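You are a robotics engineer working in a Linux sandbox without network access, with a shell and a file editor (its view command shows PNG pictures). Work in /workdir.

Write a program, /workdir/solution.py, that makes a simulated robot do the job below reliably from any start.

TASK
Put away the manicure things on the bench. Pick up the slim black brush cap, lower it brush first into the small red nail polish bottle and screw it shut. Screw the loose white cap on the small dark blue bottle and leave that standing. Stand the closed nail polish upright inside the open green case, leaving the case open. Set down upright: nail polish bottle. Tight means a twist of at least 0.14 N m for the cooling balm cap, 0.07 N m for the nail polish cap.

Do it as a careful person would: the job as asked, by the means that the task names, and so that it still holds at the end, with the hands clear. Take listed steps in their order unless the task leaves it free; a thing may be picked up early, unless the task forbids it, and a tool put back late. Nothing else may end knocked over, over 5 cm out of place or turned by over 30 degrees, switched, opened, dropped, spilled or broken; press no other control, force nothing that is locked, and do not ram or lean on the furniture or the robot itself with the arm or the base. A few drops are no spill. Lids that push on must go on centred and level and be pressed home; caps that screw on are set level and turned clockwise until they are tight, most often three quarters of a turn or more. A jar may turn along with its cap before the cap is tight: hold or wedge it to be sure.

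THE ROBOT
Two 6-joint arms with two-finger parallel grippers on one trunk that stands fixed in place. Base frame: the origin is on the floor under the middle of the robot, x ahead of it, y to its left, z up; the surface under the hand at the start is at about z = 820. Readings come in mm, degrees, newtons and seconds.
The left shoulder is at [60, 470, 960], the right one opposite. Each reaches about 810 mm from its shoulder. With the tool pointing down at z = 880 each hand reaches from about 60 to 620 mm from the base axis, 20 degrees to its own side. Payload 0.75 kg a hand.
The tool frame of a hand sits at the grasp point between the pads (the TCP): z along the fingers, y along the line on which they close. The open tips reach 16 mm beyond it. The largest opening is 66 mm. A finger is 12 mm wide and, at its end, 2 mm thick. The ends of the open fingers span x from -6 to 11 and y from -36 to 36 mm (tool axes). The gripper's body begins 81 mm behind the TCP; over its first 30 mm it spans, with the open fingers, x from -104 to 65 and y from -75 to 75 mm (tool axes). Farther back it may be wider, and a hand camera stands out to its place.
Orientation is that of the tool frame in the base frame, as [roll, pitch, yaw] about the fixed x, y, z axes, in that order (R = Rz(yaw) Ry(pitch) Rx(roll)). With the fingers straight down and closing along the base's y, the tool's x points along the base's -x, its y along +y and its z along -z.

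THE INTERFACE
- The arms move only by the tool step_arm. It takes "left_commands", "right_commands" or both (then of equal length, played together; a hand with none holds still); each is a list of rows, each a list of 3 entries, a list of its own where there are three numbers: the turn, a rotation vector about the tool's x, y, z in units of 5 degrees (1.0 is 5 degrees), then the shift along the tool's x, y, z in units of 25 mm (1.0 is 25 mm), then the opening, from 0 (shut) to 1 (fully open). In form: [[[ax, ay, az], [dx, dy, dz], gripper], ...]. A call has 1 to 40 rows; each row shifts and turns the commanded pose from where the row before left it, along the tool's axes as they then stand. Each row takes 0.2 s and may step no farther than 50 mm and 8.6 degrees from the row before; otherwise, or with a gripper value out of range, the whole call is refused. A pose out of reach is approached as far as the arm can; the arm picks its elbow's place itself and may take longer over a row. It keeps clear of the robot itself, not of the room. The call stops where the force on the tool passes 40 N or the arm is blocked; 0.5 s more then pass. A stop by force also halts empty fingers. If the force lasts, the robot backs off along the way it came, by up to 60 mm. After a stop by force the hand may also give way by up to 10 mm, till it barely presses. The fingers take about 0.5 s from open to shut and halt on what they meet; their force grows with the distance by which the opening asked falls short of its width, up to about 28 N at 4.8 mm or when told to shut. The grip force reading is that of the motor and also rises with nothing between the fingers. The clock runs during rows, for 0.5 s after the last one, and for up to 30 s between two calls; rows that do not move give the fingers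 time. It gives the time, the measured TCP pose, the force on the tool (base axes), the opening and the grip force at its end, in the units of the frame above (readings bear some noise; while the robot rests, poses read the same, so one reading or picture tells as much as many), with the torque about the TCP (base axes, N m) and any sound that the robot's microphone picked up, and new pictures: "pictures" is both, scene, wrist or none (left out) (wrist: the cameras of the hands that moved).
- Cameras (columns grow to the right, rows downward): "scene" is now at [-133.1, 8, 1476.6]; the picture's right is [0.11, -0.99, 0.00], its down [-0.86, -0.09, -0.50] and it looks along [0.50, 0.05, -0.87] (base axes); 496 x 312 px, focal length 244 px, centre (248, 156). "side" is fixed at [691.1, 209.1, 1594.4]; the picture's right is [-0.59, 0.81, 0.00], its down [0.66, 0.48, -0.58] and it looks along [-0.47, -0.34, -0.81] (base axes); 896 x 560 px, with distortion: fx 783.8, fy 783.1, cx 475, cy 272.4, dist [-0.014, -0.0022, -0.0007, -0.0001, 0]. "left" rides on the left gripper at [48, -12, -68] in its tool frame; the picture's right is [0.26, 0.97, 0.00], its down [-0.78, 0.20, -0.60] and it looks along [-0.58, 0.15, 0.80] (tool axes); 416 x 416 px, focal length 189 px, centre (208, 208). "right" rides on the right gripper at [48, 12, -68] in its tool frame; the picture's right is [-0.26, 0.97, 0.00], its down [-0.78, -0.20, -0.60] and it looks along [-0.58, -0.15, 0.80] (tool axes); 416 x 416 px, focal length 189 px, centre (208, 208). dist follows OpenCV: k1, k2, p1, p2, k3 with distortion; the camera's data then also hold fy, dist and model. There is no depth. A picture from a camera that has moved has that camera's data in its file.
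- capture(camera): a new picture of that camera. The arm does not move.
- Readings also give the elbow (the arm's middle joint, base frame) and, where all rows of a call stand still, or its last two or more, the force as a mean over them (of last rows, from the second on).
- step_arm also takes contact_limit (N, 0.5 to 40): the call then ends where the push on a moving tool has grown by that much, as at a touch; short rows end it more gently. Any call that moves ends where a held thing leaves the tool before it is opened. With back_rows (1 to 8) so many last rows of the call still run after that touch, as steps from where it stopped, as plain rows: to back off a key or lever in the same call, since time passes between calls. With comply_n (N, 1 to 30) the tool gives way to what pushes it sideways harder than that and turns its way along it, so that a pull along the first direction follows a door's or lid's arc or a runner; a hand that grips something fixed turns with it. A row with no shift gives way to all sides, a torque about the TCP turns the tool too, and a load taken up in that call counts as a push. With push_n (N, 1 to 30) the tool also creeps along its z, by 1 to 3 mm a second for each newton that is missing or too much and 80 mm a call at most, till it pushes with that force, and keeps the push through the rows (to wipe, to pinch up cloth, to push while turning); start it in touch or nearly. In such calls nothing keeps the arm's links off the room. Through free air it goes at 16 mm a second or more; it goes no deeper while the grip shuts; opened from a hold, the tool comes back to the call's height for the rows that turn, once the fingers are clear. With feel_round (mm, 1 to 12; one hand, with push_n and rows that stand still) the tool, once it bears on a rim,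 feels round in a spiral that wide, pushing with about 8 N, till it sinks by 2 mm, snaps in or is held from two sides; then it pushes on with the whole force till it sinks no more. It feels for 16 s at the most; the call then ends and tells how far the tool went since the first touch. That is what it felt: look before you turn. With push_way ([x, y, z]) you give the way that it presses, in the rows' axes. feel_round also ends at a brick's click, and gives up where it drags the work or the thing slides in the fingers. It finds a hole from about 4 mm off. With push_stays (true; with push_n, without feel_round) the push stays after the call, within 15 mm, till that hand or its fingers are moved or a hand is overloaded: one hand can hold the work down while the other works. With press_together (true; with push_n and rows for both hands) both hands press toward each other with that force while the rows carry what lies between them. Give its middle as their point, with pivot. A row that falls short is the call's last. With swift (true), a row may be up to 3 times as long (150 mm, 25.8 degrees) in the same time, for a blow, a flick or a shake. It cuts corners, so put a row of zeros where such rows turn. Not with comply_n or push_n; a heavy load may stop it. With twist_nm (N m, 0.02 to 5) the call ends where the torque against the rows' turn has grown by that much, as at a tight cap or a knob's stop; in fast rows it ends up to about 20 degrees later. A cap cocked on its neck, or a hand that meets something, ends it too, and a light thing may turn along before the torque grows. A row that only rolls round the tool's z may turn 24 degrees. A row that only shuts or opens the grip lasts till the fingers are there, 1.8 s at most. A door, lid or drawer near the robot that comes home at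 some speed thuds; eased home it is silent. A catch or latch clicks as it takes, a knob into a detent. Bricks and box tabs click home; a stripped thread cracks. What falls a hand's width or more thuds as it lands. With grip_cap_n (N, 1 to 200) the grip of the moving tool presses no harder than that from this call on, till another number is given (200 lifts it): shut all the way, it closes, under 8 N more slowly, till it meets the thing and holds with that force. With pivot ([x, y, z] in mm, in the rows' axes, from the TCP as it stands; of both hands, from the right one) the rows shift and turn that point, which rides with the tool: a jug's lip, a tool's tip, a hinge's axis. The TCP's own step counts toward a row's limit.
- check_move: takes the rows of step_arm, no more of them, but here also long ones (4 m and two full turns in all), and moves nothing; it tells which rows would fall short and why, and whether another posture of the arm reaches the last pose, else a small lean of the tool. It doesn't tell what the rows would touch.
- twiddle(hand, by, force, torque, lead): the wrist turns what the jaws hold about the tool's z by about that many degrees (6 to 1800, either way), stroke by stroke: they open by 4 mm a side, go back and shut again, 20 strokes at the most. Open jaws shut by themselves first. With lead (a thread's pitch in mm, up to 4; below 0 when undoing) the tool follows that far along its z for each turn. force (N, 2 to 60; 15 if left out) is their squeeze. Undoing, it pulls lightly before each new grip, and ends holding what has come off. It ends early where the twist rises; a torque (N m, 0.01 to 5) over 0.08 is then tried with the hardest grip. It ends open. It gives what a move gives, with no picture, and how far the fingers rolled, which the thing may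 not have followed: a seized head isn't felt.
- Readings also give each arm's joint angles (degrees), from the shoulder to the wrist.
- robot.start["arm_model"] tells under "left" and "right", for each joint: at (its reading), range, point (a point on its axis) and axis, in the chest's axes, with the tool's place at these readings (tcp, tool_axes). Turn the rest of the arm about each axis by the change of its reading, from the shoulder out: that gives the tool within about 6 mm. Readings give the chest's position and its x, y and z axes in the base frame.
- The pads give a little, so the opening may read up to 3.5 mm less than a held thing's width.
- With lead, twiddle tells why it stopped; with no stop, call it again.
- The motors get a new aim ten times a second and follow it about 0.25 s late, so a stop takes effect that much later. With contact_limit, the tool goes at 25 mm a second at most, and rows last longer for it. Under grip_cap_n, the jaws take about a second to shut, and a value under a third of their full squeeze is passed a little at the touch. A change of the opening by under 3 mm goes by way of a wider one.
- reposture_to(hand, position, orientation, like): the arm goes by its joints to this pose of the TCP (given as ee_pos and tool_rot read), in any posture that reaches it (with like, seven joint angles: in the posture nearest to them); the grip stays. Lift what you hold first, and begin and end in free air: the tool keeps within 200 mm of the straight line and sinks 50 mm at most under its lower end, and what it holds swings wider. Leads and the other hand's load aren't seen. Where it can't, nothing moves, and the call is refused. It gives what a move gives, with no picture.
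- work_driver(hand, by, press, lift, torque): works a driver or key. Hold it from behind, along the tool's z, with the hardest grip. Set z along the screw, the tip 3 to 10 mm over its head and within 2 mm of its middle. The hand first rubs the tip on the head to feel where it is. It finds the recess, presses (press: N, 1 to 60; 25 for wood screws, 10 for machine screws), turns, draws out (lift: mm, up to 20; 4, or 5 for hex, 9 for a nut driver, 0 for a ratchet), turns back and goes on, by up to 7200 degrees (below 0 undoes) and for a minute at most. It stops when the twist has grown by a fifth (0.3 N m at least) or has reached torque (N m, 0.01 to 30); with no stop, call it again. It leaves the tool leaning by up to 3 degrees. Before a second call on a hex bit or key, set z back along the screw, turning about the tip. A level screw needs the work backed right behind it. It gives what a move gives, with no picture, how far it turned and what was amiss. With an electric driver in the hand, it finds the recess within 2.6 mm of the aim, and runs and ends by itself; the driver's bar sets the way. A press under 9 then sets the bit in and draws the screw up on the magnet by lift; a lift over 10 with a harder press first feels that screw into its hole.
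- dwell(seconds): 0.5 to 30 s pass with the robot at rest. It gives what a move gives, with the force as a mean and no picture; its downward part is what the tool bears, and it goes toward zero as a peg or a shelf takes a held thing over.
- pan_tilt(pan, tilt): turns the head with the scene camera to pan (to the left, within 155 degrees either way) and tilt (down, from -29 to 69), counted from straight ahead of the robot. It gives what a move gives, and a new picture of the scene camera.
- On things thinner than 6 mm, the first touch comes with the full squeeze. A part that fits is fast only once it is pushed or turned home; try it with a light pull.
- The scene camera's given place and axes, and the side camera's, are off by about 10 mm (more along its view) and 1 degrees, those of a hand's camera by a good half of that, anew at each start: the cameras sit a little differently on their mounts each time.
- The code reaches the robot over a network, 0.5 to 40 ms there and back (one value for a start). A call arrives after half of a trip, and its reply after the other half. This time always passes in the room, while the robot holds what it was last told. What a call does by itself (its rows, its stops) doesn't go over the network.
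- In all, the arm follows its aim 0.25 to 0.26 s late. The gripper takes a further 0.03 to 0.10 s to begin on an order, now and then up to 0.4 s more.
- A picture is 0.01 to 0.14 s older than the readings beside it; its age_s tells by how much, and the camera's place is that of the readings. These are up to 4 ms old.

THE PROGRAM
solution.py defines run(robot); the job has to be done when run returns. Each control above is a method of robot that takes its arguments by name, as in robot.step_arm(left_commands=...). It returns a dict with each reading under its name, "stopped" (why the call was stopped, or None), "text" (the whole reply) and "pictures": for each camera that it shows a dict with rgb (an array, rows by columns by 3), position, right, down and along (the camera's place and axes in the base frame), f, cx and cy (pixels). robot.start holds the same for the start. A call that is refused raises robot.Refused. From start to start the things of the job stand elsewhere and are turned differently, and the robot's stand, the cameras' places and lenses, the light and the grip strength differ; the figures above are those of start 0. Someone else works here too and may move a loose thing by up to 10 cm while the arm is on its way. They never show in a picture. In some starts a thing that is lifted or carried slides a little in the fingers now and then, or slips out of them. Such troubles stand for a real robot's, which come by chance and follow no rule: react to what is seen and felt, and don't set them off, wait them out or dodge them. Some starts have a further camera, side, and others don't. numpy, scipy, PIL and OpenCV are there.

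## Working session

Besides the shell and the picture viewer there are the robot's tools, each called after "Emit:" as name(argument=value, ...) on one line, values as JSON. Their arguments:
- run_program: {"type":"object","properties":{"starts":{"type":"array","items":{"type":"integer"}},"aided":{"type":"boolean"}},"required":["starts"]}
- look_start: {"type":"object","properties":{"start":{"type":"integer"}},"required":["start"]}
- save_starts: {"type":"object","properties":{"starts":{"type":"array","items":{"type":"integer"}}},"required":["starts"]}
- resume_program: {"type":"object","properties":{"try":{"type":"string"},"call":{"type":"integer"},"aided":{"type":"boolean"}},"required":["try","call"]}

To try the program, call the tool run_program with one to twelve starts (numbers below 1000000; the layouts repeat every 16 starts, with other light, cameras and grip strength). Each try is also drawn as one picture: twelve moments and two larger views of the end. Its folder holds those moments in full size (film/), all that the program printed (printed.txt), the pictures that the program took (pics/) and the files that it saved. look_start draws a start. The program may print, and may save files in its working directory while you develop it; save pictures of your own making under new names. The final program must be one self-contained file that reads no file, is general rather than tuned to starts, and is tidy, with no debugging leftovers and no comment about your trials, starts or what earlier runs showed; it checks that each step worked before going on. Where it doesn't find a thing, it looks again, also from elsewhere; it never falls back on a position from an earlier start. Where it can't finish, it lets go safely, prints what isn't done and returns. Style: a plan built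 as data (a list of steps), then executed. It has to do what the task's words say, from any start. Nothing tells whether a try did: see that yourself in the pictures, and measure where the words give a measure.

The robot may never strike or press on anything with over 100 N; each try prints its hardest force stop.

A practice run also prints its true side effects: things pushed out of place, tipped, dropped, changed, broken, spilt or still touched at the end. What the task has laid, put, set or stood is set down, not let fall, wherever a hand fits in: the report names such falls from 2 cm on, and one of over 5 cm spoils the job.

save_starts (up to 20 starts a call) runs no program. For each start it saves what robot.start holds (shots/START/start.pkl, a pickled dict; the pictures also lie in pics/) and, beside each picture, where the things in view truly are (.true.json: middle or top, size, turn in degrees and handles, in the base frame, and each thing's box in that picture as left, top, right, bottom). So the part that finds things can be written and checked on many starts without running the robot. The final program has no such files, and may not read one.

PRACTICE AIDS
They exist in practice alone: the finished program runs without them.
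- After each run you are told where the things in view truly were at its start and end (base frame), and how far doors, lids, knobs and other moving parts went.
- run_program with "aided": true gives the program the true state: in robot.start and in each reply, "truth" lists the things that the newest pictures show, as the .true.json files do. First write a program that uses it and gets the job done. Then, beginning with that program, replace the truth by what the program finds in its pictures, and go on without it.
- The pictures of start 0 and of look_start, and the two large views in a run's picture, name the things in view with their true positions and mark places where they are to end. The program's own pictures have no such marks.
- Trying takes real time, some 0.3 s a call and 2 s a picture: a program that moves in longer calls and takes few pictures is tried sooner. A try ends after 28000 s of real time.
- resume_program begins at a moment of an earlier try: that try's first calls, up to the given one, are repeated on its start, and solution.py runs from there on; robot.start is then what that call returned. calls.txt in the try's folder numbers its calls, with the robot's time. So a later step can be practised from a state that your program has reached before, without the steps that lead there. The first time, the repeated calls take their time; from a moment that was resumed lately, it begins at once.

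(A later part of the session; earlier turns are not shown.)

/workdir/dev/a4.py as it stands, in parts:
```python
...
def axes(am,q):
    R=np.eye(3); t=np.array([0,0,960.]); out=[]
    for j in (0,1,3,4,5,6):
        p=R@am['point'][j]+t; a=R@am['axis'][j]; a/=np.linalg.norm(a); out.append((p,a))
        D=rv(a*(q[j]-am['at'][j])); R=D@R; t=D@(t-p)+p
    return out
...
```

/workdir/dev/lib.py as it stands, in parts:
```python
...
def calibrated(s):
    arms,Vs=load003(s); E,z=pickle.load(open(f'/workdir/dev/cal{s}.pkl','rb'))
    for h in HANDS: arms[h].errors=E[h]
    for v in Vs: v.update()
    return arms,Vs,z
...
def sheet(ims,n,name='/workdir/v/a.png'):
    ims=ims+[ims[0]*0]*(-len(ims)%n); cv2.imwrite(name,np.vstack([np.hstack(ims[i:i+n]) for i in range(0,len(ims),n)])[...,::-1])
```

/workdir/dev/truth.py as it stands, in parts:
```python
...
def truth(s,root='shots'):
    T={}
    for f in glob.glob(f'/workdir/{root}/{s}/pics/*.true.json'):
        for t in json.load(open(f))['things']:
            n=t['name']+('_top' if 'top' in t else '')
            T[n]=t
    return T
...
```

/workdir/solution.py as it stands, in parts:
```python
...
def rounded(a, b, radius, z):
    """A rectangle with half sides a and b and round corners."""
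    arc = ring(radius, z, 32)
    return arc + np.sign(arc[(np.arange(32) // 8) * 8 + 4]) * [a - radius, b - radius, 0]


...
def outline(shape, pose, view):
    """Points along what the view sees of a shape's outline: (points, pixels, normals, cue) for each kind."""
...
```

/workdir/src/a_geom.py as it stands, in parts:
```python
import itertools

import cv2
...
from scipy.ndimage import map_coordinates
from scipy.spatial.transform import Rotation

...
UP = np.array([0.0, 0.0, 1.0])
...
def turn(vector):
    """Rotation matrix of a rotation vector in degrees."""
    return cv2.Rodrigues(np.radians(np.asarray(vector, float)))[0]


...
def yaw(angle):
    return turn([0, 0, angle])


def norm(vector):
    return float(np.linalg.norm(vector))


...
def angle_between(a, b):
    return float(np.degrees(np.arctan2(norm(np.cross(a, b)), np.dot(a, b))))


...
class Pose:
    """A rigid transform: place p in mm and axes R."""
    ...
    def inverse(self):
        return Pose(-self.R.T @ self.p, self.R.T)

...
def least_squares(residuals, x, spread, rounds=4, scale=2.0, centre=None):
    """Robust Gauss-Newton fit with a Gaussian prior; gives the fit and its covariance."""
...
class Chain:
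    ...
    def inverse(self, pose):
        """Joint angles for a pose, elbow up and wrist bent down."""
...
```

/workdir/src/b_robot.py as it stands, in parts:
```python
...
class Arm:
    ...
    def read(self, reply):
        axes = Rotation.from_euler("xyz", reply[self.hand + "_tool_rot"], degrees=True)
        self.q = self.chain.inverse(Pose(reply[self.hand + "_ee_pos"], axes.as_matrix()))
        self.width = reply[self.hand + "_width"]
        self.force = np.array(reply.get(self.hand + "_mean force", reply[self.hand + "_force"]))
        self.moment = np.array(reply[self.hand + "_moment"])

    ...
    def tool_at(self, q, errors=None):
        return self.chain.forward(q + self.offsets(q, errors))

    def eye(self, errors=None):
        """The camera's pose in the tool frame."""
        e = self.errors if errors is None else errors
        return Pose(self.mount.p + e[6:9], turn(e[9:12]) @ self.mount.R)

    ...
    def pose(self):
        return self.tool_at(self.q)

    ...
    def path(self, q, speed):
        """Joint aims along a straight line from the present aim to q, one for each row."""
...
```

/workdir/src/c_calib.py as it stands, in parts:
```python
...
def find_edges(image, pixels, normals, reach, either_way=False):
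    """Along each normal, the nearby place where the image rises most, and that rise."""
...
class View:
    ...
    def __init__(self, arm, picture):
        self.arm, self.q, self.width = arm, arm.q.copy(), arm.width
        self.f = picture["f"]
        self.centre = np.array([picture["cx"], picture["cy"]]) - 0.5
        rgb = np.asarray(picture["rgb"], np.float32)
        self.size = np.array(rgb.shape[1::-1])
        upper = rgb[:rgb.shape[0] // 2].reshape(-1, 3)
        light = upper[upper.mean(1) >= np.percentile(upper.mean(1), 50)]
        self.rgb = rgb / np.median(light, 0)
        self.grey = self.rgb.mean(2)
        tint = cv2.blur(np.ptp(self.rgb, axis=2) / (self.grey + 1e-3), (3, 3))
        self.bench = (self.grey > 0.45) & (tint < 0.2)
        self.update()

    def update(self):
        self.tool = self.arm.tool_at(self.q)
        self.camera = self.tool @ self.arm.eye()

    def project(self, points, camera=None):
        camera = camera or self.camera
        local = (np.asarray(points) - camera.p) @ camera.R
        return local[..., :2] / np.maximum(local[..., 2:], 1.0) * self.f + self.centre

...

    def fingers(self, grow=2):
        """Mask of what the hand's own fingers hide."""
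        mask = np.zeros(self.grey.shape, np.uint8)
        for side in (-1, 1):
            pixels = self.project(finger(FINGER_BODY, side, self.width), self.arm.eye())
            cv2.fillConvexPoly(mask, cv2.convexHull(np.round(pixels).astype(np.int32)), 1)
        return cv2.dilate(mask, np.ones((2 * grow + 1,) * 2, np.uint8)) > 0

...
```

View /workdir/v/a.png

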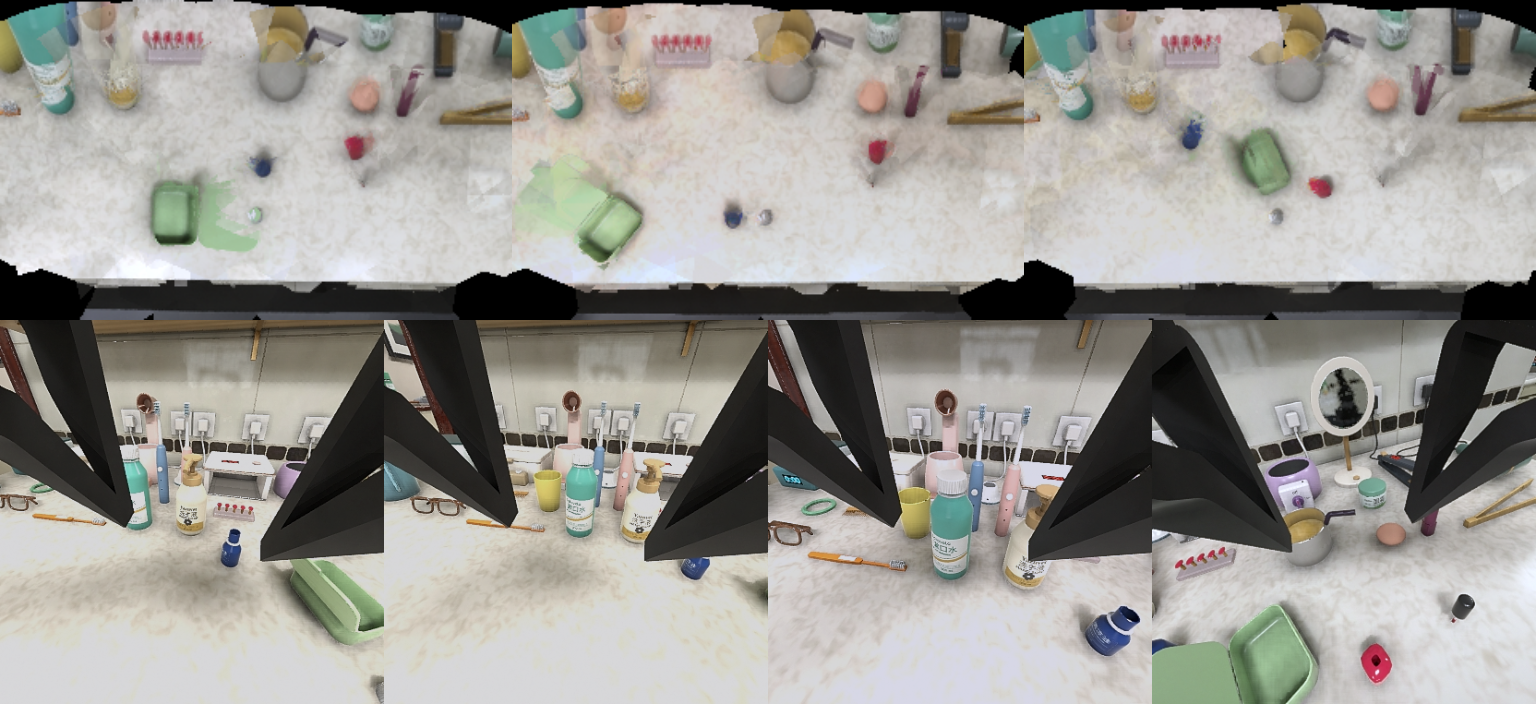

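```bash
cd /workdir; cat dev/truth.py; python - <<'EOF'
import sys; sys.path.insert(0,'dev')
from truth import truth
import numpy as np
for s in range(16):
    T=truth(s); 
    g=lambda n:(np.array(T[n]['centre'][:2]).astype(int).tolist() if n in T else None)
    print(s,'red',g('nail polish bottle'),'brush',g('nail polish cap'),'blue',g('cooling balm bottle'),'white',g('cooling balm cap'),'case',g('travel soap case'),T['travel soap case']['yaw'],'soap',g('hand soap bottle'),'wax',g('wax pot'))
EOF
```

```text
import json,glob,pickle
def truth(s,root='shots'):
    T={}
    for f in glob.glob(f'/workdir/{root}/{s}/pics/*.true.json'):
        for t in json.load(open(f))['things']:
            n=t['name']+('_top' if 'top' in t else '')
            T[n]=t
    return T
def start(s): return pickle.load(open(f'/workdir/shots/{s}/start.pkl','rb'))
0 red [462, -185] brush [400, -200] blue [430, -12] white [340, 0] case [339, 160] 179.0 soap [565, 250] wax [590, -72]
1 red [363, -170] brush [450, -200] blue [465, 43] white [390, 0] case [366, 170] 77.0 soap [615, 250] wax [640, -72]
2 red [434, -89] brush [450, -200] blue [484, -51] white [390, 0] case [477, 217] -65.0 soap [615, 250] wax None
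3 red [456, 37] brush [400, -200] blue [394, -43] white [340, 0] case [362, 250] -97.0 soap [565, 250] wax [590, -72]
4 red [462, -155] brush [450, -200] blue [391, -80] white [390, 0] case [395, 282] -165.0 soap [615, 250] wax None
5 red [347, -192] brush [400, -200] blue [415, -32] white [340, 0] case [433, 166] -99.0 soap [565, 250] wax [590, -72]
6 red [339, -17] brush [400, -150] blue [538, 101] white [340, 50] case [376, 307] -49.0 soap [565, 300] wax [590, -22]
7 red [416, -96] brush [400, -150] blue [369, 121] white [340, 50] case [393, 254] 38.0 soap [565, 300] wax [590, -22]
8 red [448, -132] brush [400, -200] blue [385, -86] white [340, 0] case [372, 301] -117.0 soap [565, 250] wax [590, -72]
9 red [354, -38] brush [400, -150] blue [521, 130] white [340, 50] case [368, 236] 113.0 soap [565, 300] wax None
10 red [456, -208] brush [400, -200] blue [338, 62] white [340, 0] case [321, 280] -39.0 soap [565, 250] wax [590, -72]
11 red [451, -138] brush [450, -250] blue [520, -59] white [390, -50] case [399, 128] -104.0 soap [615, 200] wax None
12 red [482, -19] brush [400, -200] blue [432, 70] white [340, 0] case [335, 241] 16.0 soap [565, 250] wax [590, -72]
13 red [401, -118] brush [400, -200] blue [453, -19] white [340, 0] case [462, 285] -84.0 soap [565, 250] wax [590, -72]
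14 red [391, -90] brush [400, -200] blue [485, 161] white [340, 0] case [435, 19] 24.0 soap [565, 250] wax None
15 red [353, -252] brush [400, -250] blue [445, -87] white [340, -50] case [268, 111] 10.0 soap [565, 200] wax [590, -122]
```

```bash
cd /workdir; cp src/d_shapes.py dev/old_d_shapes.py; cat > src/d_shapes.py <<'EOF'


# -------------------------------------------------------- shapes of the things

class Tone:
    """A colour: a test for its pixels, and a mix of channels that rises across its outline."""

    def __init__(self, test, cue, weakest, either_way=False):
        self.test, self.cue, self.weakest, self.either_way = test, np.array(cue), weakest, either_way


GREY = [1 / 3] * 3
RED = Tone(lambda r, g, b: (r > 1.7 * g + 0.03) & (r > 1.45 * b), [-1, 1, 0], 0.12)
BLUE = Tone(lambda r, g, b: (b > 1.45 * r + 0.02) & (b > 1.2 * g), [1, 0, -0.3], 0.12)
GREEN = Tone(lambda r, g, b: (g > 1.07 * r) & (g > 1.14 * b) & (r > 0.88 * b), [0.5, -1, 0.5], 0.05)
BLACK = Tone(lambda r, g, b: (r + g + b < 1.0) & (abs(r - b) < 0.09) & (abs(r - g) < 0.06), GREY, 0.12)
WHITE = Tone(lambda r, g, b: (g > 0.3) & (abs(r - g) < 0.15 * g) & (b > 0.88 * g) & (b < 1.3 * g),
             GREY, 0.05, either_way=True)
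HOLE = Tone(None, [1, 0, 0], 0.12)

CIRCLE = np.array([[np.cos(a), np.sin(a)] for a in np.arange(32) * np.pi / 16])


def subdivide(points, step=4.0):
    """The same polyline with its points at most a step apart."""
    points = np.asarray(points, float)
    pieces = [np.linspace(a, b, int(norm(b - a) / step) + 1, endpoint=False)
              for a, b in zip(points, points[1:])]
    return np.vstack(pieces + [points[-1:]])


def sweep(loop, *profile):
    """The surface made by a loop that is scaled and raised as the (scale, z) pairs tell."""
    size = np.abs(loop).max()
    return np.vstack([np.c_[loop * radius / size, np.full(len(loop), z)]
                      for radius, z in subdivide(np.array(profile) * [size, 1])])


def cushion(half, bulge):
    """A square whose sides bulge outward."""
    t = np.linspace(-1, 1, 9)[:-1]
    side = np.c_[half - bulge * t * t, (half - bulge) * t]
    return np.vstack([side @ yaw(angle)[:2, :2].T for angle in (0, 90, 180, 270)])


def rounded(a, b, radius):
    """A rectangle with half sides a and b and round corners."""
    loop = radius * CIRCLE + np.sign(CIRCLE[np.arange(32) // 8 * 8 + 4]) * [a - radius, b - radius]
    return subdivide(np.r_[loop, loop[:1]], 5.0)[:-1]


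class Shape:
    """A form that stands on z = 0: convex parts and upward rims, each a pair of points and tone."""

    def __init__(self, parts, rims=(), square=False):
        self.parts, self.rims, self.square = list(parts), list(rims), square
        self.points = np.vstack([points for points, _ in parts])
        self.height = self.points[:, 2].max()
        self.radius = np.abs(self.points[:, :2]).max()
        self.middle = UP * self.height / 2

    def topped(self, cap, z):
        """This shape with a cap whose foot is at the height z."""
        def raised(items):
            return [(points + UP * z, tone) for points, tone in items]
        return Shape(self.parts + raised(cap.parts), raised(cap.rims), self.square)


SQUARE, OBLONG = cushion(13.1, 2.4), rounded(49.7, 34, 17)
LID_HINGE = Pose([0, 34, 37.7], turn([-120, 0, 0])) @ Pose([0, -34, 0])
POLISH = Shape([(sweep(SQUARE, (0.92, 0), (1, 2), (1, 31), (0.86, 33), (0.3, 35.5)), RED)],
               [(sweep(SQUARE, (0.3, 35.5)), HOLE)], square=True)
BRUSH = Shape([(sweep(CIRCLE, (7.3, 28.3), (7.3, 58.2), (6.2, 59.7)), BLACK),
               (sweep(CIRCLE[::4], (1.5, 0), (1.7, 9)), RED)])
BALM = Shape([(sweep(CIRCLE, (15, 0), (15.6, 2), (15.6, 36), (14, 41), (11.5, 47)), BLUE),
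              (sweep(CIRCLE, (8.4, 52), (8.4, 68.3)), BLUE)])
BALM_CAP = Shape([(sweep(CIRCLE, (11.45, 0), (11.45, 17.4)), WHITE)], [(sweep(CIRCLE, (11.45, 17.4)), WHITE)])
CASE = Shape([(sweep(OBLONG, (1, 0), (1, 35.7)), GREEN),
              (LID_HINGE(sweep(OBLONG, (1, -1.3), (1, 2.3), (0.05, 2.3))), GREEN)], square=True)


# --------------------------------------------------- fitting shapes to pictures

class Sighting:
    """How a shape at a pose should look in a view, and the edges found along that outline."""

    def __init__(self, shape, pose, view, reach):
        self.view, self.tried, self.hulls = view, 0, []
        above = pose.inverse()(view.camera.p)[2] - 10
        rims = [(points, tone) for points, tone in shape.rims if points[0, 2] < above]
        for points, tone in shape.parts + rims:
            pixels = np.float32(view.project(pose(points)))
            order = cv2.convexHull(pixels, returnPoints=False).ravel()
            self.hulls.append((points[order], pixels[order], tone))
        del self.hulls[len(self.hulls) * int(view.sees(pose(shape.middle))):]
        self.parts = self.hulls[:len(shape.parts)]
        found = [[np.zeros((0, n))] for n in (3, 2, 2)]
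        for k, (corners, pixels, tone) in enumerate(self.hulls):
            points, normals = self.along(corners, pixels)
            spots = view.project(pose(points))
            keep = view.shows(spots)
            for j, (_, other, _) in enumerate(self.parts):
                if j != k < len(self.parts):
                    keep &= [cv2.pointPolygonTest(other, spot, True) < -1.5 for spot in spots.tolist()]
            if keep.any():
                edges, rise = find_edges(view.cue(tone), spots[keep], normals[keep], reach, tone.either_way)
                for column, values in zip(found, (points[keep], edges, normals[keep])):
                    column.append(values[rise > tone.weakest])
                self.tried += keep.sum()
        self.points, self.edges, self.normals = map(np.vstack, found)

    @staticmethod
    def along(corners, pixels):
        """Points about two pixels apart along a hull, and its outward normals there."""
        steps = np.roll(pixels, -1, 0) - pixels
        lengths = np.linalg.norm(steps, axis=1) + 1e-6
        ends = np.r_[0, np.cumsum(lengths)]
        at = np.linspace(0.1, ends[-1], int(np.clip(ends[-1] / 2, 8, 90)), endpoint=False)
        i = np.clip(np.searchsorted(ends, at) - 1, 0, len(steps) - 1)
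        part = ((at - ends[i]) / lengths[i])[:, None]
        points = corners[i] + part * (np.roll(corners, -1, 0)[i] - corners[i])
        return points, steps[i][:, ::-1] * [1, -1] / lengths[i][:, None]

    def misfit(self, pose):
        return np.sum((self.view.project(pose(self.points)) - self.edges) * self.normals, 1)

    def colour_share(self):
        """How much of what lies inside the outline has the shape's colours."""
        right, whole = np.zeros((2,) + self.view.grey.shape, bool)
        for _, pixels, tone in self.parts:
            inside = cv2.fillConvexPoly(np.zeros(whole.shape, np.uint8), np.int32(np.round(pixels)), 1) > 0
            whole |= inside & ~self.view.hidden
            right |= inside & self.view.tinted(tone)
        return right.sum() / (whole.sum() + 1)


def fit_shape(shape, views, pose, spread, reaches=(6, 3, 2), axes=np.eye(3)):
    """Fit a shape's pose to its outline in some views, and score how well they bear it out (0 to 1).

    The spread tells how far it may shift along and turn about the given axes.
    """
    spread = np.array(spread, float)
    free, middle = np.flatnonzero(spread), pose(shape.middle)

    def posed(x):
        change = np.zeros(6)
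        change[free] = x
        R = turn(axes @ change[3:]) @ pose.R
        return Pose(middle + axes @ change[:3] - R @ shape.middle, R)

    def misfit(x):
        at = posed(x)
        return np.concatenate([sighting.misfit(at) for sighting in sightings]) / 0.6

    x = np.zeros(len(free))
    for reach in reaches:
        sightings = [Sighting(shape, posed(x), view, reach) for view in views]
        if sum(len(sighting.points) for sighting in sightings) < 10:
            return pose, 0.0
        x, _ = least_squares(misfit, x, spread[free], 3, scale=reach / 2, centre=np.zeros(len(free)))
    scores = sorted(np.sum(abs(s.misfit(posed(x))) < 1) / max(s.tried, 24) * min(1, s.colour_share() / 0.65)
                    for s in sightings)
    return posed(x), float(np.mean(scores[len(scores) // 3:]))
EOF
python - <<'EOF'
s=open('/workdir/src/c_calib.py').read()
s=s.replace('''        tint = cv2.blur(np.ptp(self.rgb, axis=2) / (self.grey + 1e-3), (3, 3))
        self.bench = (self.grey > 0.45) & (tint < 0.2)
        self.update()

    def update(self):
        self.tool = self.arm.tool_at(self.q)
        self.camera = self.tool @ self.arm.eye()
''','''        self.smooth = cv2.GaussianBlur(self.rgb, (0, 0), 0.8)
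        self.tint = np.ptp(self.smooth, axis=2) / (self.grey + 1e-3)
        self.bench = (self.grey > 0.45) & (self.tint < 0.2)
        self.update()

    def update(self):
        self.tool = self.arm.tool_at(self.q)
        self.camera = self.tool @ self.arm.eye()
        self.hidden = self.fingers()
        self.cue = functools.cache(lambda tone: self.rgb @ np.float32(tone.cue))
        self.tinted = functools.cache(lambda tone: tone.test(*cv2.split(self.smooth)) & ~self.hidden)
''')
s=s.replace('''    def fingers(self, grow=2):''','''    def shows(self, pixels):
        """Which pixels lie in the picture and clear of the fingers."""
        shown = self.inside(pixels, 4)
        shown[shown] = ~self.hidden[tuple(np.round(pixels[shown]).astype(int).T[::-1])]
        return shown

    def sees(self, point):
        return angle_between(point - self.camera.p, self.camera.R[:, 2]) < 56

    def fingers(self, grow=2):''')
open('/workdir/src/c_calib.py','w').write(s)
s=open('/workdir/src/a_geom.py').read()
s=s.replace("import itertools\n","import functools\nimport itertools\n").replace("from scipy.spatial.transform","from scipy.spatial import cKDTree\nfrom scipy.spatial.transform")
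open('/workdir/src/a_geom.py','w').write(s)
EOF
cat > dev/a14.py <<'EOF'
exec(open('/workdir/dev/lib.py').read())
def heights(views,z,step=6.0):
    xs,ys,zs=np.arange(250,700,step),np.arange(-480,480,step),np.arange(4,200,8.0)
    G=np.stack(np.meshgrid(xs,ys,zs+z,indexing='ij'),-1).astype(np.float32); free=np.zeros(G.shape[:3]); seen=free.copy()
    for v in views:
        g=v.smooth.mean(2); rough=cv2.morphologyEx(g,cv2.MORPH_GRADIENT,np.ones((3,3)))
        plain=(g>0.72)&(cv2.blur(v.tint,(3,3))<0.11)&(rough<0.08)
        plain=cv2.morphologyEx(np.uint8(plain),cv2.MORPH_OPEN,np.ones((5,5)))>0
        px=v.project(G); ok=v.shows(px); seen+=ok; free[ok]+=plain[tuple(np.round(px[ok]).astype(int).T[::-1])]
    solid=(free<np.minimum(2,0.3*seen+.01))
    h=np.where(solid[...,:2].all(-1),(np.cumprod(cv2.dilate(np.uint8(solid).reshape(-1,len(zs)),np.ones((1,3))).reshape(solid.shape),-1).sum(-1)-1)*8.,0)
    return xs,ys,h,seen
ims=[]
for s in (0,6,10,12,14):
    arms,Vs,z=calibrated(s); V=[v for v in Vs if v.tag in ('survey','roll')]; V=V[:10]+V[10::2][:3]+V[11::2][:3]
    t=time.time(); xs,ys,h,seen=heights(V,z); print(s,len(V),time.time()-t)
    im=cv2.applyColorMap(np.uint8(h*1.27),cv2.COLORMAP_TURBO)[...,::-1].copy(); im[seen[...,0]==0]=90; im=cv2.resize(im[::-1,::-1],None,fx=4,fy=4,interpolation=0)
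    for n,t in truth(s).items():
        if 'centre' in t: cv2.circle(im,(int((ys[-1]+3-t['centre'][1])/1.5),int((xs[-1]+3-t['centre'][0])/1.5)),int(min(t['size'][:2])/3),(255,255,255),1)
    ims.append(im)
sheet(ims,2)
EOF
python dev/a14.py
```

```text
0 16 0.5124666690826416Traceback (most recent call last):
  File "/workdir/dev/a14.py", line 19, in <module>
    if 'centre' in t: cv2.circle(im,(int((ys[-1]+3-t['centre'][1])/1.5),int((xs[-1]+3-t['centre'][0])/1.5)),int(min(t['size'][:2])/3),(255,255,255),1)
                                                                                                                    ~^^^^^^^^
KeyError: 'size'
```

View /workdir/v/a.png

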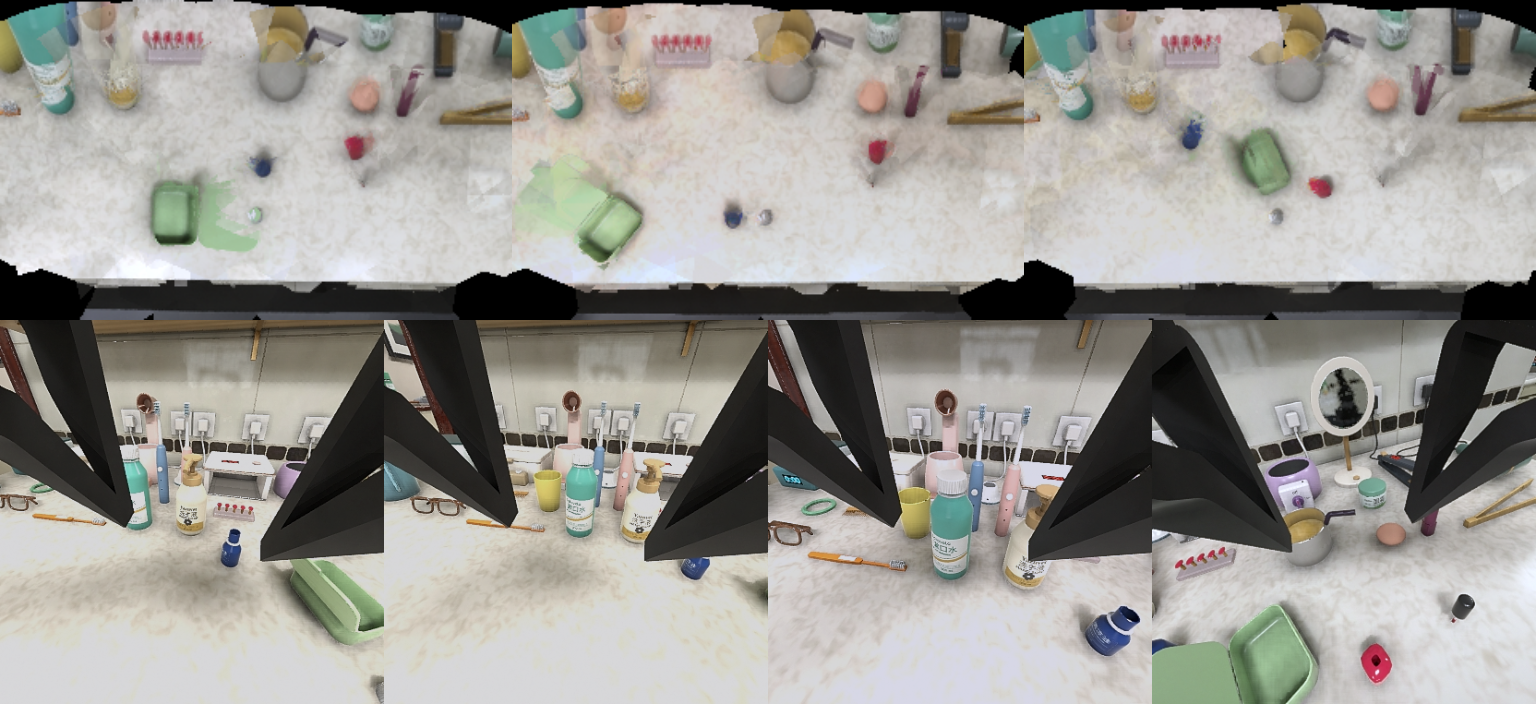

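```bash
cd /workdir; sed -i "s/if 'centre' in t: cv2/if 'centre' in t and 'size' in t and 'drawer' not in n: cv2/" dev/a14.py; python dev/a14.py && echo ok
```

```text
0 16 0.4723634719848633
6 16 0.4391937255859375
10 16 0.42284226417541504
12 16 0.7233116626739502
14 16 0.47510409355163574
ok
```

View /workdir/v/a.png

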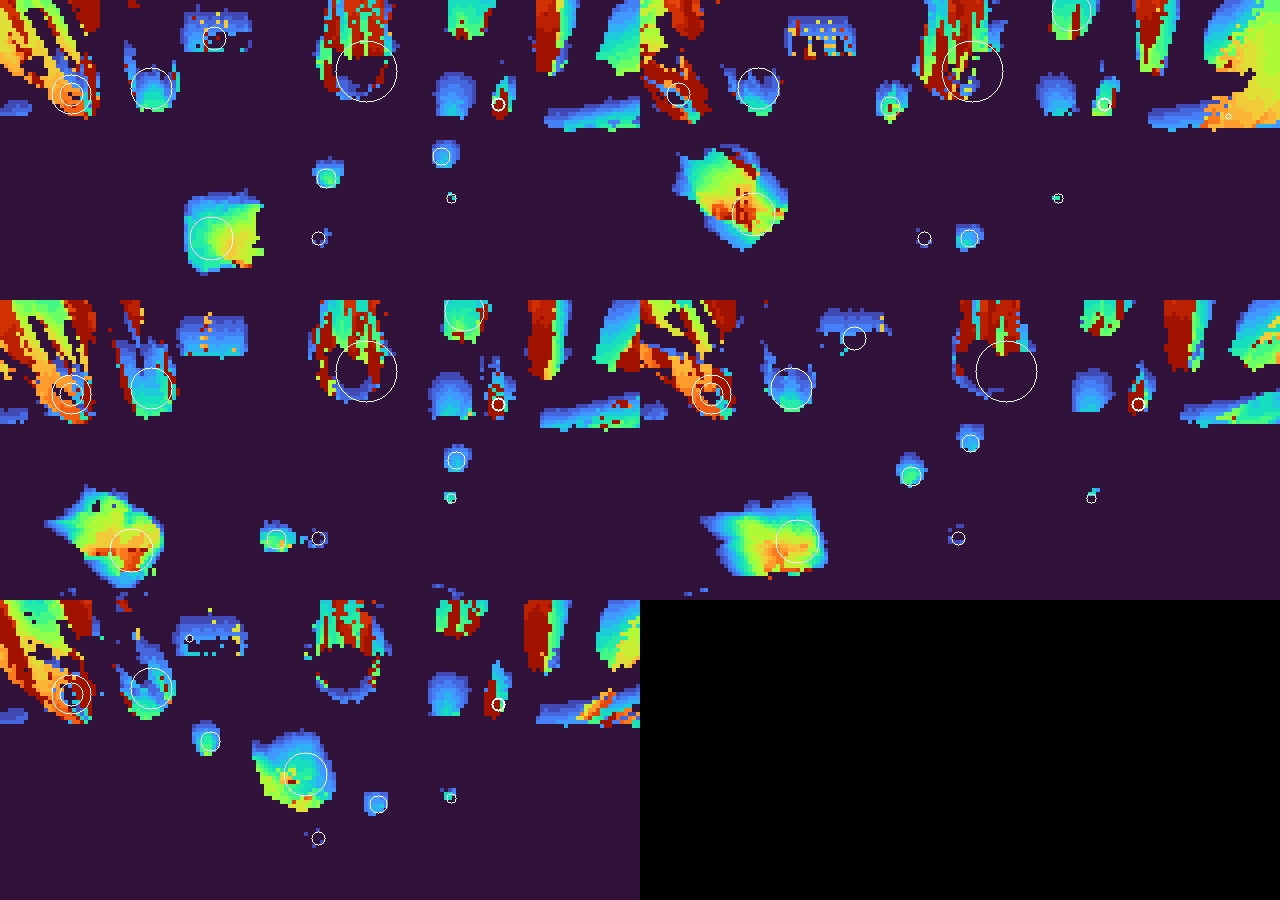

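```bash
cd /workdir; cat > dev/a14.py <<'EOF'
exec(open('/workdir/dev/lib.py').read())
def heights(views,z,tint,light,need,step=6.0):
    xs,ys,zs=np.arange(250,700,step),np.arange(-480,480,step),np.arange(4,190,8.0)
    G=np.stack(np.meshgrid(xs,ys,zs+z,indexing='ij'),-1).astype(np.float32); free=np.zeros(G.shape[:3]); seen=free.copy()
    for v in views:
        g=v.smooth.mean(2); rough=cv2.morphologyEx(g,cv2.MORPH_GRADIENT,np.ones((3,3)))
        plain=(g>light)&(cv2.blur(v.tint,(3,3))<tint)&(rough<0.08)
        plain=cv2.morphologyEx(np.uint8(plain),cv2.MORPH_OPEN,np.ones((7,7)))>0
        px=v.project(G); ok=v.shows(px); seen+=ok; free[ok]+=plain[tuple(np.round(px[ok]).astype(int).T[::-1])]
    solid=(free<np.minimum(need,0.3*seen+.01))
    base=solid[...,:2].all(-1)
    h=(solid*(seen>1)*zs).max(-1)*base
    return xs,ys,h,seen
ims=[]
for s in (0,6,10,12,14):
    arms,Vs,z=calibrated(s); V=[v for v in Vs if v.tag in ('survey','roll')]; V=V[:10]+V[10::2][:3]+V[11::2][:3]; T=truth(s); T['wax pot']=T.get('wax pot',dict(centre=[590,-72]))
    for par in ((.11,.72,2),(.08,.72,2),(.08,.8,2)):
        xs,ys,h,seen=heights(V,z,*par); X,Y=np.meshgrid(xs,ys,indexing='ij'); D=lambda n:np.hypot(X-T[n]['centre'][0],Y-T[n]['centre'][1])
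        far=(X<490)&(abs(Y)<380)&(D('travel soap case')>140)
        for n in('nail polish bottle','nail polish cap','cooling balm cap','cooling balm bottle'): far&=D(n)>40
        print(s,par,[(n[:6],np.percentile(h[(D(n)<r)&(X<T[n]['centre'][0])],[25,60,90]).astype(int).tolist()) for n,r in(('hand soap bottle',32),('wax pot',47),('makeup sponge',20),('mouthwash bottle',30)) if n in T],'false',(h[far]>0).sum())
EOF
python dev/a14.py
```

```text
0 (0.11, 0.72, 2) [('hand s', [188, 188, 188]), ('wax po', [0, 0, 188]), ('makeup', [188, 188, 188]), ('mouthw', [148, 156, 188])] false 0
0 (0.08, 0.72, 2) [('hand s', [188, 188, 188]), ('wax po', [0, 0, 188]), ('makeup', [188, 188, 188]), ('mouthw', [156, 188, 188])] false 0
0 (0.08, 0.8, 2) [('hand s', [188, 188, 188]), ('wax po', [0, 188, 188]), ('makeup', [188, 188, 188]), ('mouthw', [156, 188, 188])] false 0
6 (0.11, 0.72, 2) [('hand s', [188, 188, 188]), ('wax po', [0, 188, 188]), ('makeup', [188, 188, 188])] false 0
6 (0.08, 0.72, 2) [('hand s', [188, 188, 188]), ('wax po', [0, 188, 188]), ('makeup', [188, 188, 188])] false 0
6 (0.08, 0.8, 2) [('hand s', [188, 188, 188]), ('wax po', [0, 188, 188]), ('makeup', [188, 188, 188])] false 0
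10 (0.11, 0.72, 2) [('hand s', [188, 188, 188]), ('wax po', [0, 188, 188]), ('makeup', [188, 188, 188]), ('mouthw', [148, 156, 188])] false 16
10 (0.08, 0.72, 2) [('hand s', [188, 188, 188]), ('wax po', [0, 188, 188]), ('makeup', [188, 188, 188]), ('mouthw', [156, 164, 188])] false 36
10 (0.08, 0.8, 2) [('hand s', [188, 188, 188]), ('wax po', [0, 188, 188]), ('makeup', [188, 188, 188]), ('mouthw', [156, 164, 188])] false 49
12 (0.11, 0.72, 2) [('hand s', [188, 188, 188]), ('wax po', [0, 0, 0]), ('makeup', [188, 188, 188]), ('mouthw', [156, 172, 188])] false 2
12 (0.08, 0.72, 2) [('hand s', [188, 188, 188]), ('wax po', [0, 0, 0]), ('makeup', [188, 188, 188]), ('mouthw', [180, 188, 188])] false 2
12 (0.08, 0.8, 2) [('hand s', [188, 188, 188]), ('wax po', [0, 188, 188]), ('makeup', [188, 188, 188]), ('mouthw', [180, 188, 188])] false 3
14 (0.11, 0.72, 2) [('hand s', [188, 188, 188]), ('wax po', [0, 0, 188]), ('makeup', [188, 188, 188]), ('mouthw', [180, 188, 188])] false 0
14 (0.08, 0.72, 2) [('hand s', [188, 188, 188]), ('wax po', [0, 0, 188]), ('makeup', [188, 188, 188]), ('mouthw', [180, 188, 188])] false 0
14 (0.08, 0.8, 2) [('hand s', [188, 188, 188]), ('wax po', [0, 188, 188]), ('makeup', [188, 188, 188]), ('mouthw', [180, 188, 188])] false 0
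```

```bash
cd /workdir; python - <<'EOF'
s=open('dev/a14.py').read()
s=s.replace("tint,light,need,step","tint,light,k,need=2,step").replace("np.ones((7,7)))","cv2.getStructuringElement(cv2.MORPH_ELLIPSE,(k,k)))")
s=s.replace("h=(solid*(seen>1)*zs).max(-1)*base","h=np.cumprod(solid,-1).sum(-1)*8.*base")
s=s.replace("((.11,.72,2),(.08,.72,2),(.08,.8,2))","((.11,.78,15),(.11,.78,27))")
s+="""    im=cv2.applyColorMap(np.uint8(h*1.27),cv2.COLORMAP_TURBO)[...,::-1].copy(); im[seen[...,0]==0]=90; ims.append(cv2.resize(im[::-1,::-1],None,fx=3,fy=3,interpolation=0))
sheet(ims,3)
"""
open('dev/a14.py','w').write(s)
EOF
python dev/a14.py
```

```text
0 (0.11, 0.78, 15) [('hand s', [64, 72, 158]), ('wax po', [0, 192, 192]), ('makeup', [48, 56, 60]), ('mouthw', [168, 176, 192])] false 2
0 (0.11, 0.78, 27) [('hand s', [192, 192, 192]), ('wax po', [0, 192, 192]), ('makeup', [192, 192, 192]), ('mouthw', [192, 192, 192])] false 40
6 (0.11, 0.78, 15) [('hand s', [48, 56, 64]), ('wax po', [0, 192, 192]), ('makeup', [40, 48, 56])] false 0
6 (0.11, 0.78, 27) [('hand s', [192, 192, 192]), ('wax po', [0, 192, 192]), ('makeup', [52, 192, 192])] false 0
10 (0.11, 0.78, 15) [('hand s', [64, 72, 80]), ('wax po', [0, 192, 192]), ('makeup', [48, 192, 192]), ('mouthw', [160, 168, 192])] false 23
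10 (0.11, 0.78, 27) [('hand s', [192, 192, 192]), ('wax po', [192, 192, 192]), ('makeup', [192, 192, 192]), ('mouthw', [160, 168, 192])] false 33
12 (0.11, 0.78, 15) [('hand s', [64, 72, 80]), ('wax po', [0, 192, 192]), ('makeup', [56, 64, 192]), ('mouthw', [176, 192, 192])] false 7
12 (0.11, 0.78, 27) [('hand s', [192, 192, 192]), ('wax po', [0, 192, 192]), ('makeup', [192, 192, 192]), ('mouthw', [192, 192, 192])] false 11
14 (0.11, 0.78, 15) [('hand s', [64, 72, 88]), ('wax po', [0, 192, 192]), ('makeup', [56, 72, 84]), ('mouthw', [160, 192, 192])] false 0
14 (0.11, 0.78, 27) [('hand s', [192, 192, 192]), ('wax po', [48, 192, 192]), ('makeup', [192, 192, 192]), ('mouthw', [192, 192, 192])] false 0
```

View /workdir/v/a.png

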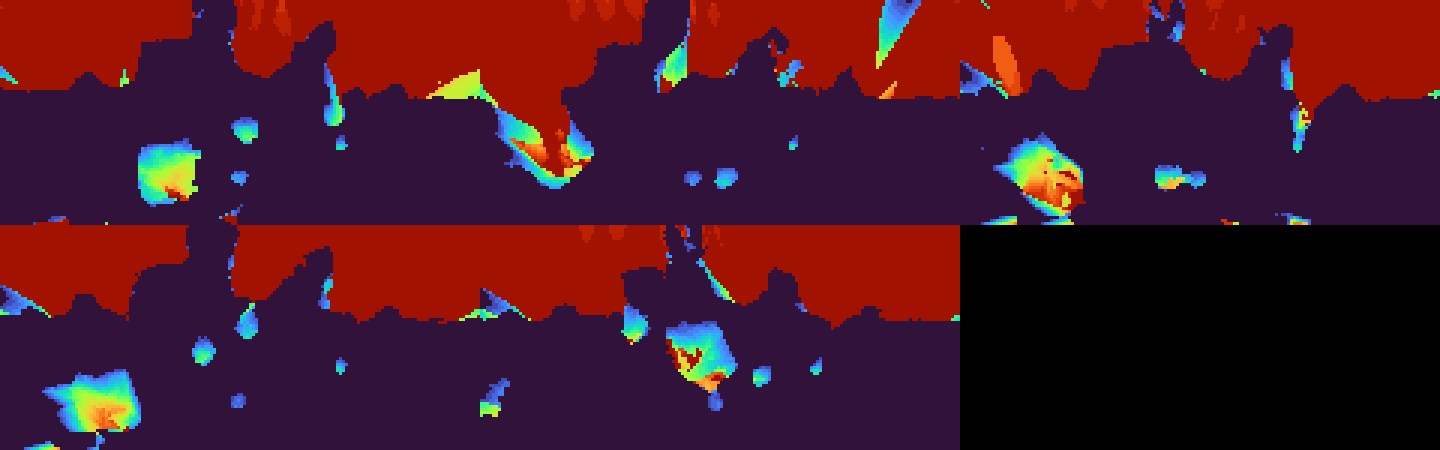

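```bash
cd /workdir; cat > dev/a14.py <<'EOF'
exec(open('/workdir/dev/lib.py').read())
def heights(views,z,step=6.0):
    xs,ys,zs=np.arange(250,700,step),np.arange(-480,480,step),np.arange(4,190,8.0)
    G=np.stack(np.meshgrid(xs,ys,zs+z,indexing='ij'),-1).astype(np.float32); free=np.zeros(G.shape[:3]); seen=free.copy(); hue=np.zeros(G.shape); vivid=free.copy()
    for v in views:
        g=v.smooth.mean(2); rough=cv2.morphologyEx(g,cv2.MORPH_GRADIENT,np.ones((3,3)))
        plain=(g>.78)&(cv2.blur(v.tint,(3,3))<.11)&(rough<0.08)
        plain=cv2.morphologyEx(np.uint8(plain),cv2.MORPH_OPEN,np.ones((7,7)))>0
        px=v.project(G); ok=v.shows(px); seen+=ok; ix=tuple(np.round(px[ok]).astype(int).T[::-1]); free[ok]+=plain[ix]
        c=v.smooth-g[...,None]; n=np.linalg.norm(c,axis=2,keepdims=True); hue[ok]+=(c/np.maximum(n,.12))[ix]
    solid=(free<np.minimum(2,0.3*seen+.01))
    base=solid[...,:2].all(-1)
    low=np.minimum(np.cumprod(solid,-1).sum(-1)*8.,96)
    real=(np.linalg.norm(hue,axis=-1)>.85*seen)&(seen>2)
    tall=cv2.dilate(np.float32((real*(zs+16)).max(-1))*cv2.dilate(np.uint8(base),np.ones((3,3))),np.ones((9,9)))
    return xs,ys,base*np.maximum(low,tall),seen
ims=[]
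for s in (0,6,10,12,14):
    arms,Vs,z=calibrated(s); V=[v for v in Vs if v.tag in ('survey','roll')]; V=V[:10]+V[10::2][:3]+V[11::2][:3]; T=truth(s); T['wax pot']=T.get('wax pot',dict(centre=[590,-72]))
    xs,ys,h,seen=heights(V,z); X,Y=np.meshgrid(xs,ys,indexing='ij'); D=lambda n:np.hypot(X-T[n]['centre'][0],Y-T[n]['centre'][1])
    print(s,[(n[:6],np.percentile(h[(D(n)<r)&(X<T[n]['centre'][0])],[25,60,90]).astype(int).tolist()) for n,r in(('hand soap bottle',32),('wax pot',47),('makeup sponge',20),('mouthwash bottle',30)) if n in T])
    im=cv2.applyColorMap(np.uint8(np.minimum(h,200)*1.27),cv2.COLORMAP_TURBO)[...,::-1].copy(); im[seen[...,0]==0]=90; ims.append(cv2.resize(im[::-1,::-1],None,fx=3,fy=3,interpolation=0))
sheet(ims,3)
EOF
python dev/a14.py
```

```text
0 [('hand s', [188, 188, 188]), ('wax po', [0, 172, 172]), ('makeup', [110, 124, 124]), ('mouthw', [172, 172, 172])]
6 [('hand s', [180, 180, 180]), ('wax po', [0, 156, 164]), ('makeup', [68, 124, 124])]
10 [('hand s', [132, 132, 132]), ('wax po', [0, 156, 156]), ('makeup', [164, 164, 164]), ('mouthw', [132, 196, 196])]
12 [('hand s', [180, 180, 180]), ('wax po', [0, 0, 124]), ('makeup', [68, 68, 68]), ('mouthw', [164, 164, 164])]
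14 [('hand s', [180, 180, 180]), ('wax po', [0, 132, 164]), ('makeup', [68, 124, 124]), ('mouthw', [164, 196, 196])]
```

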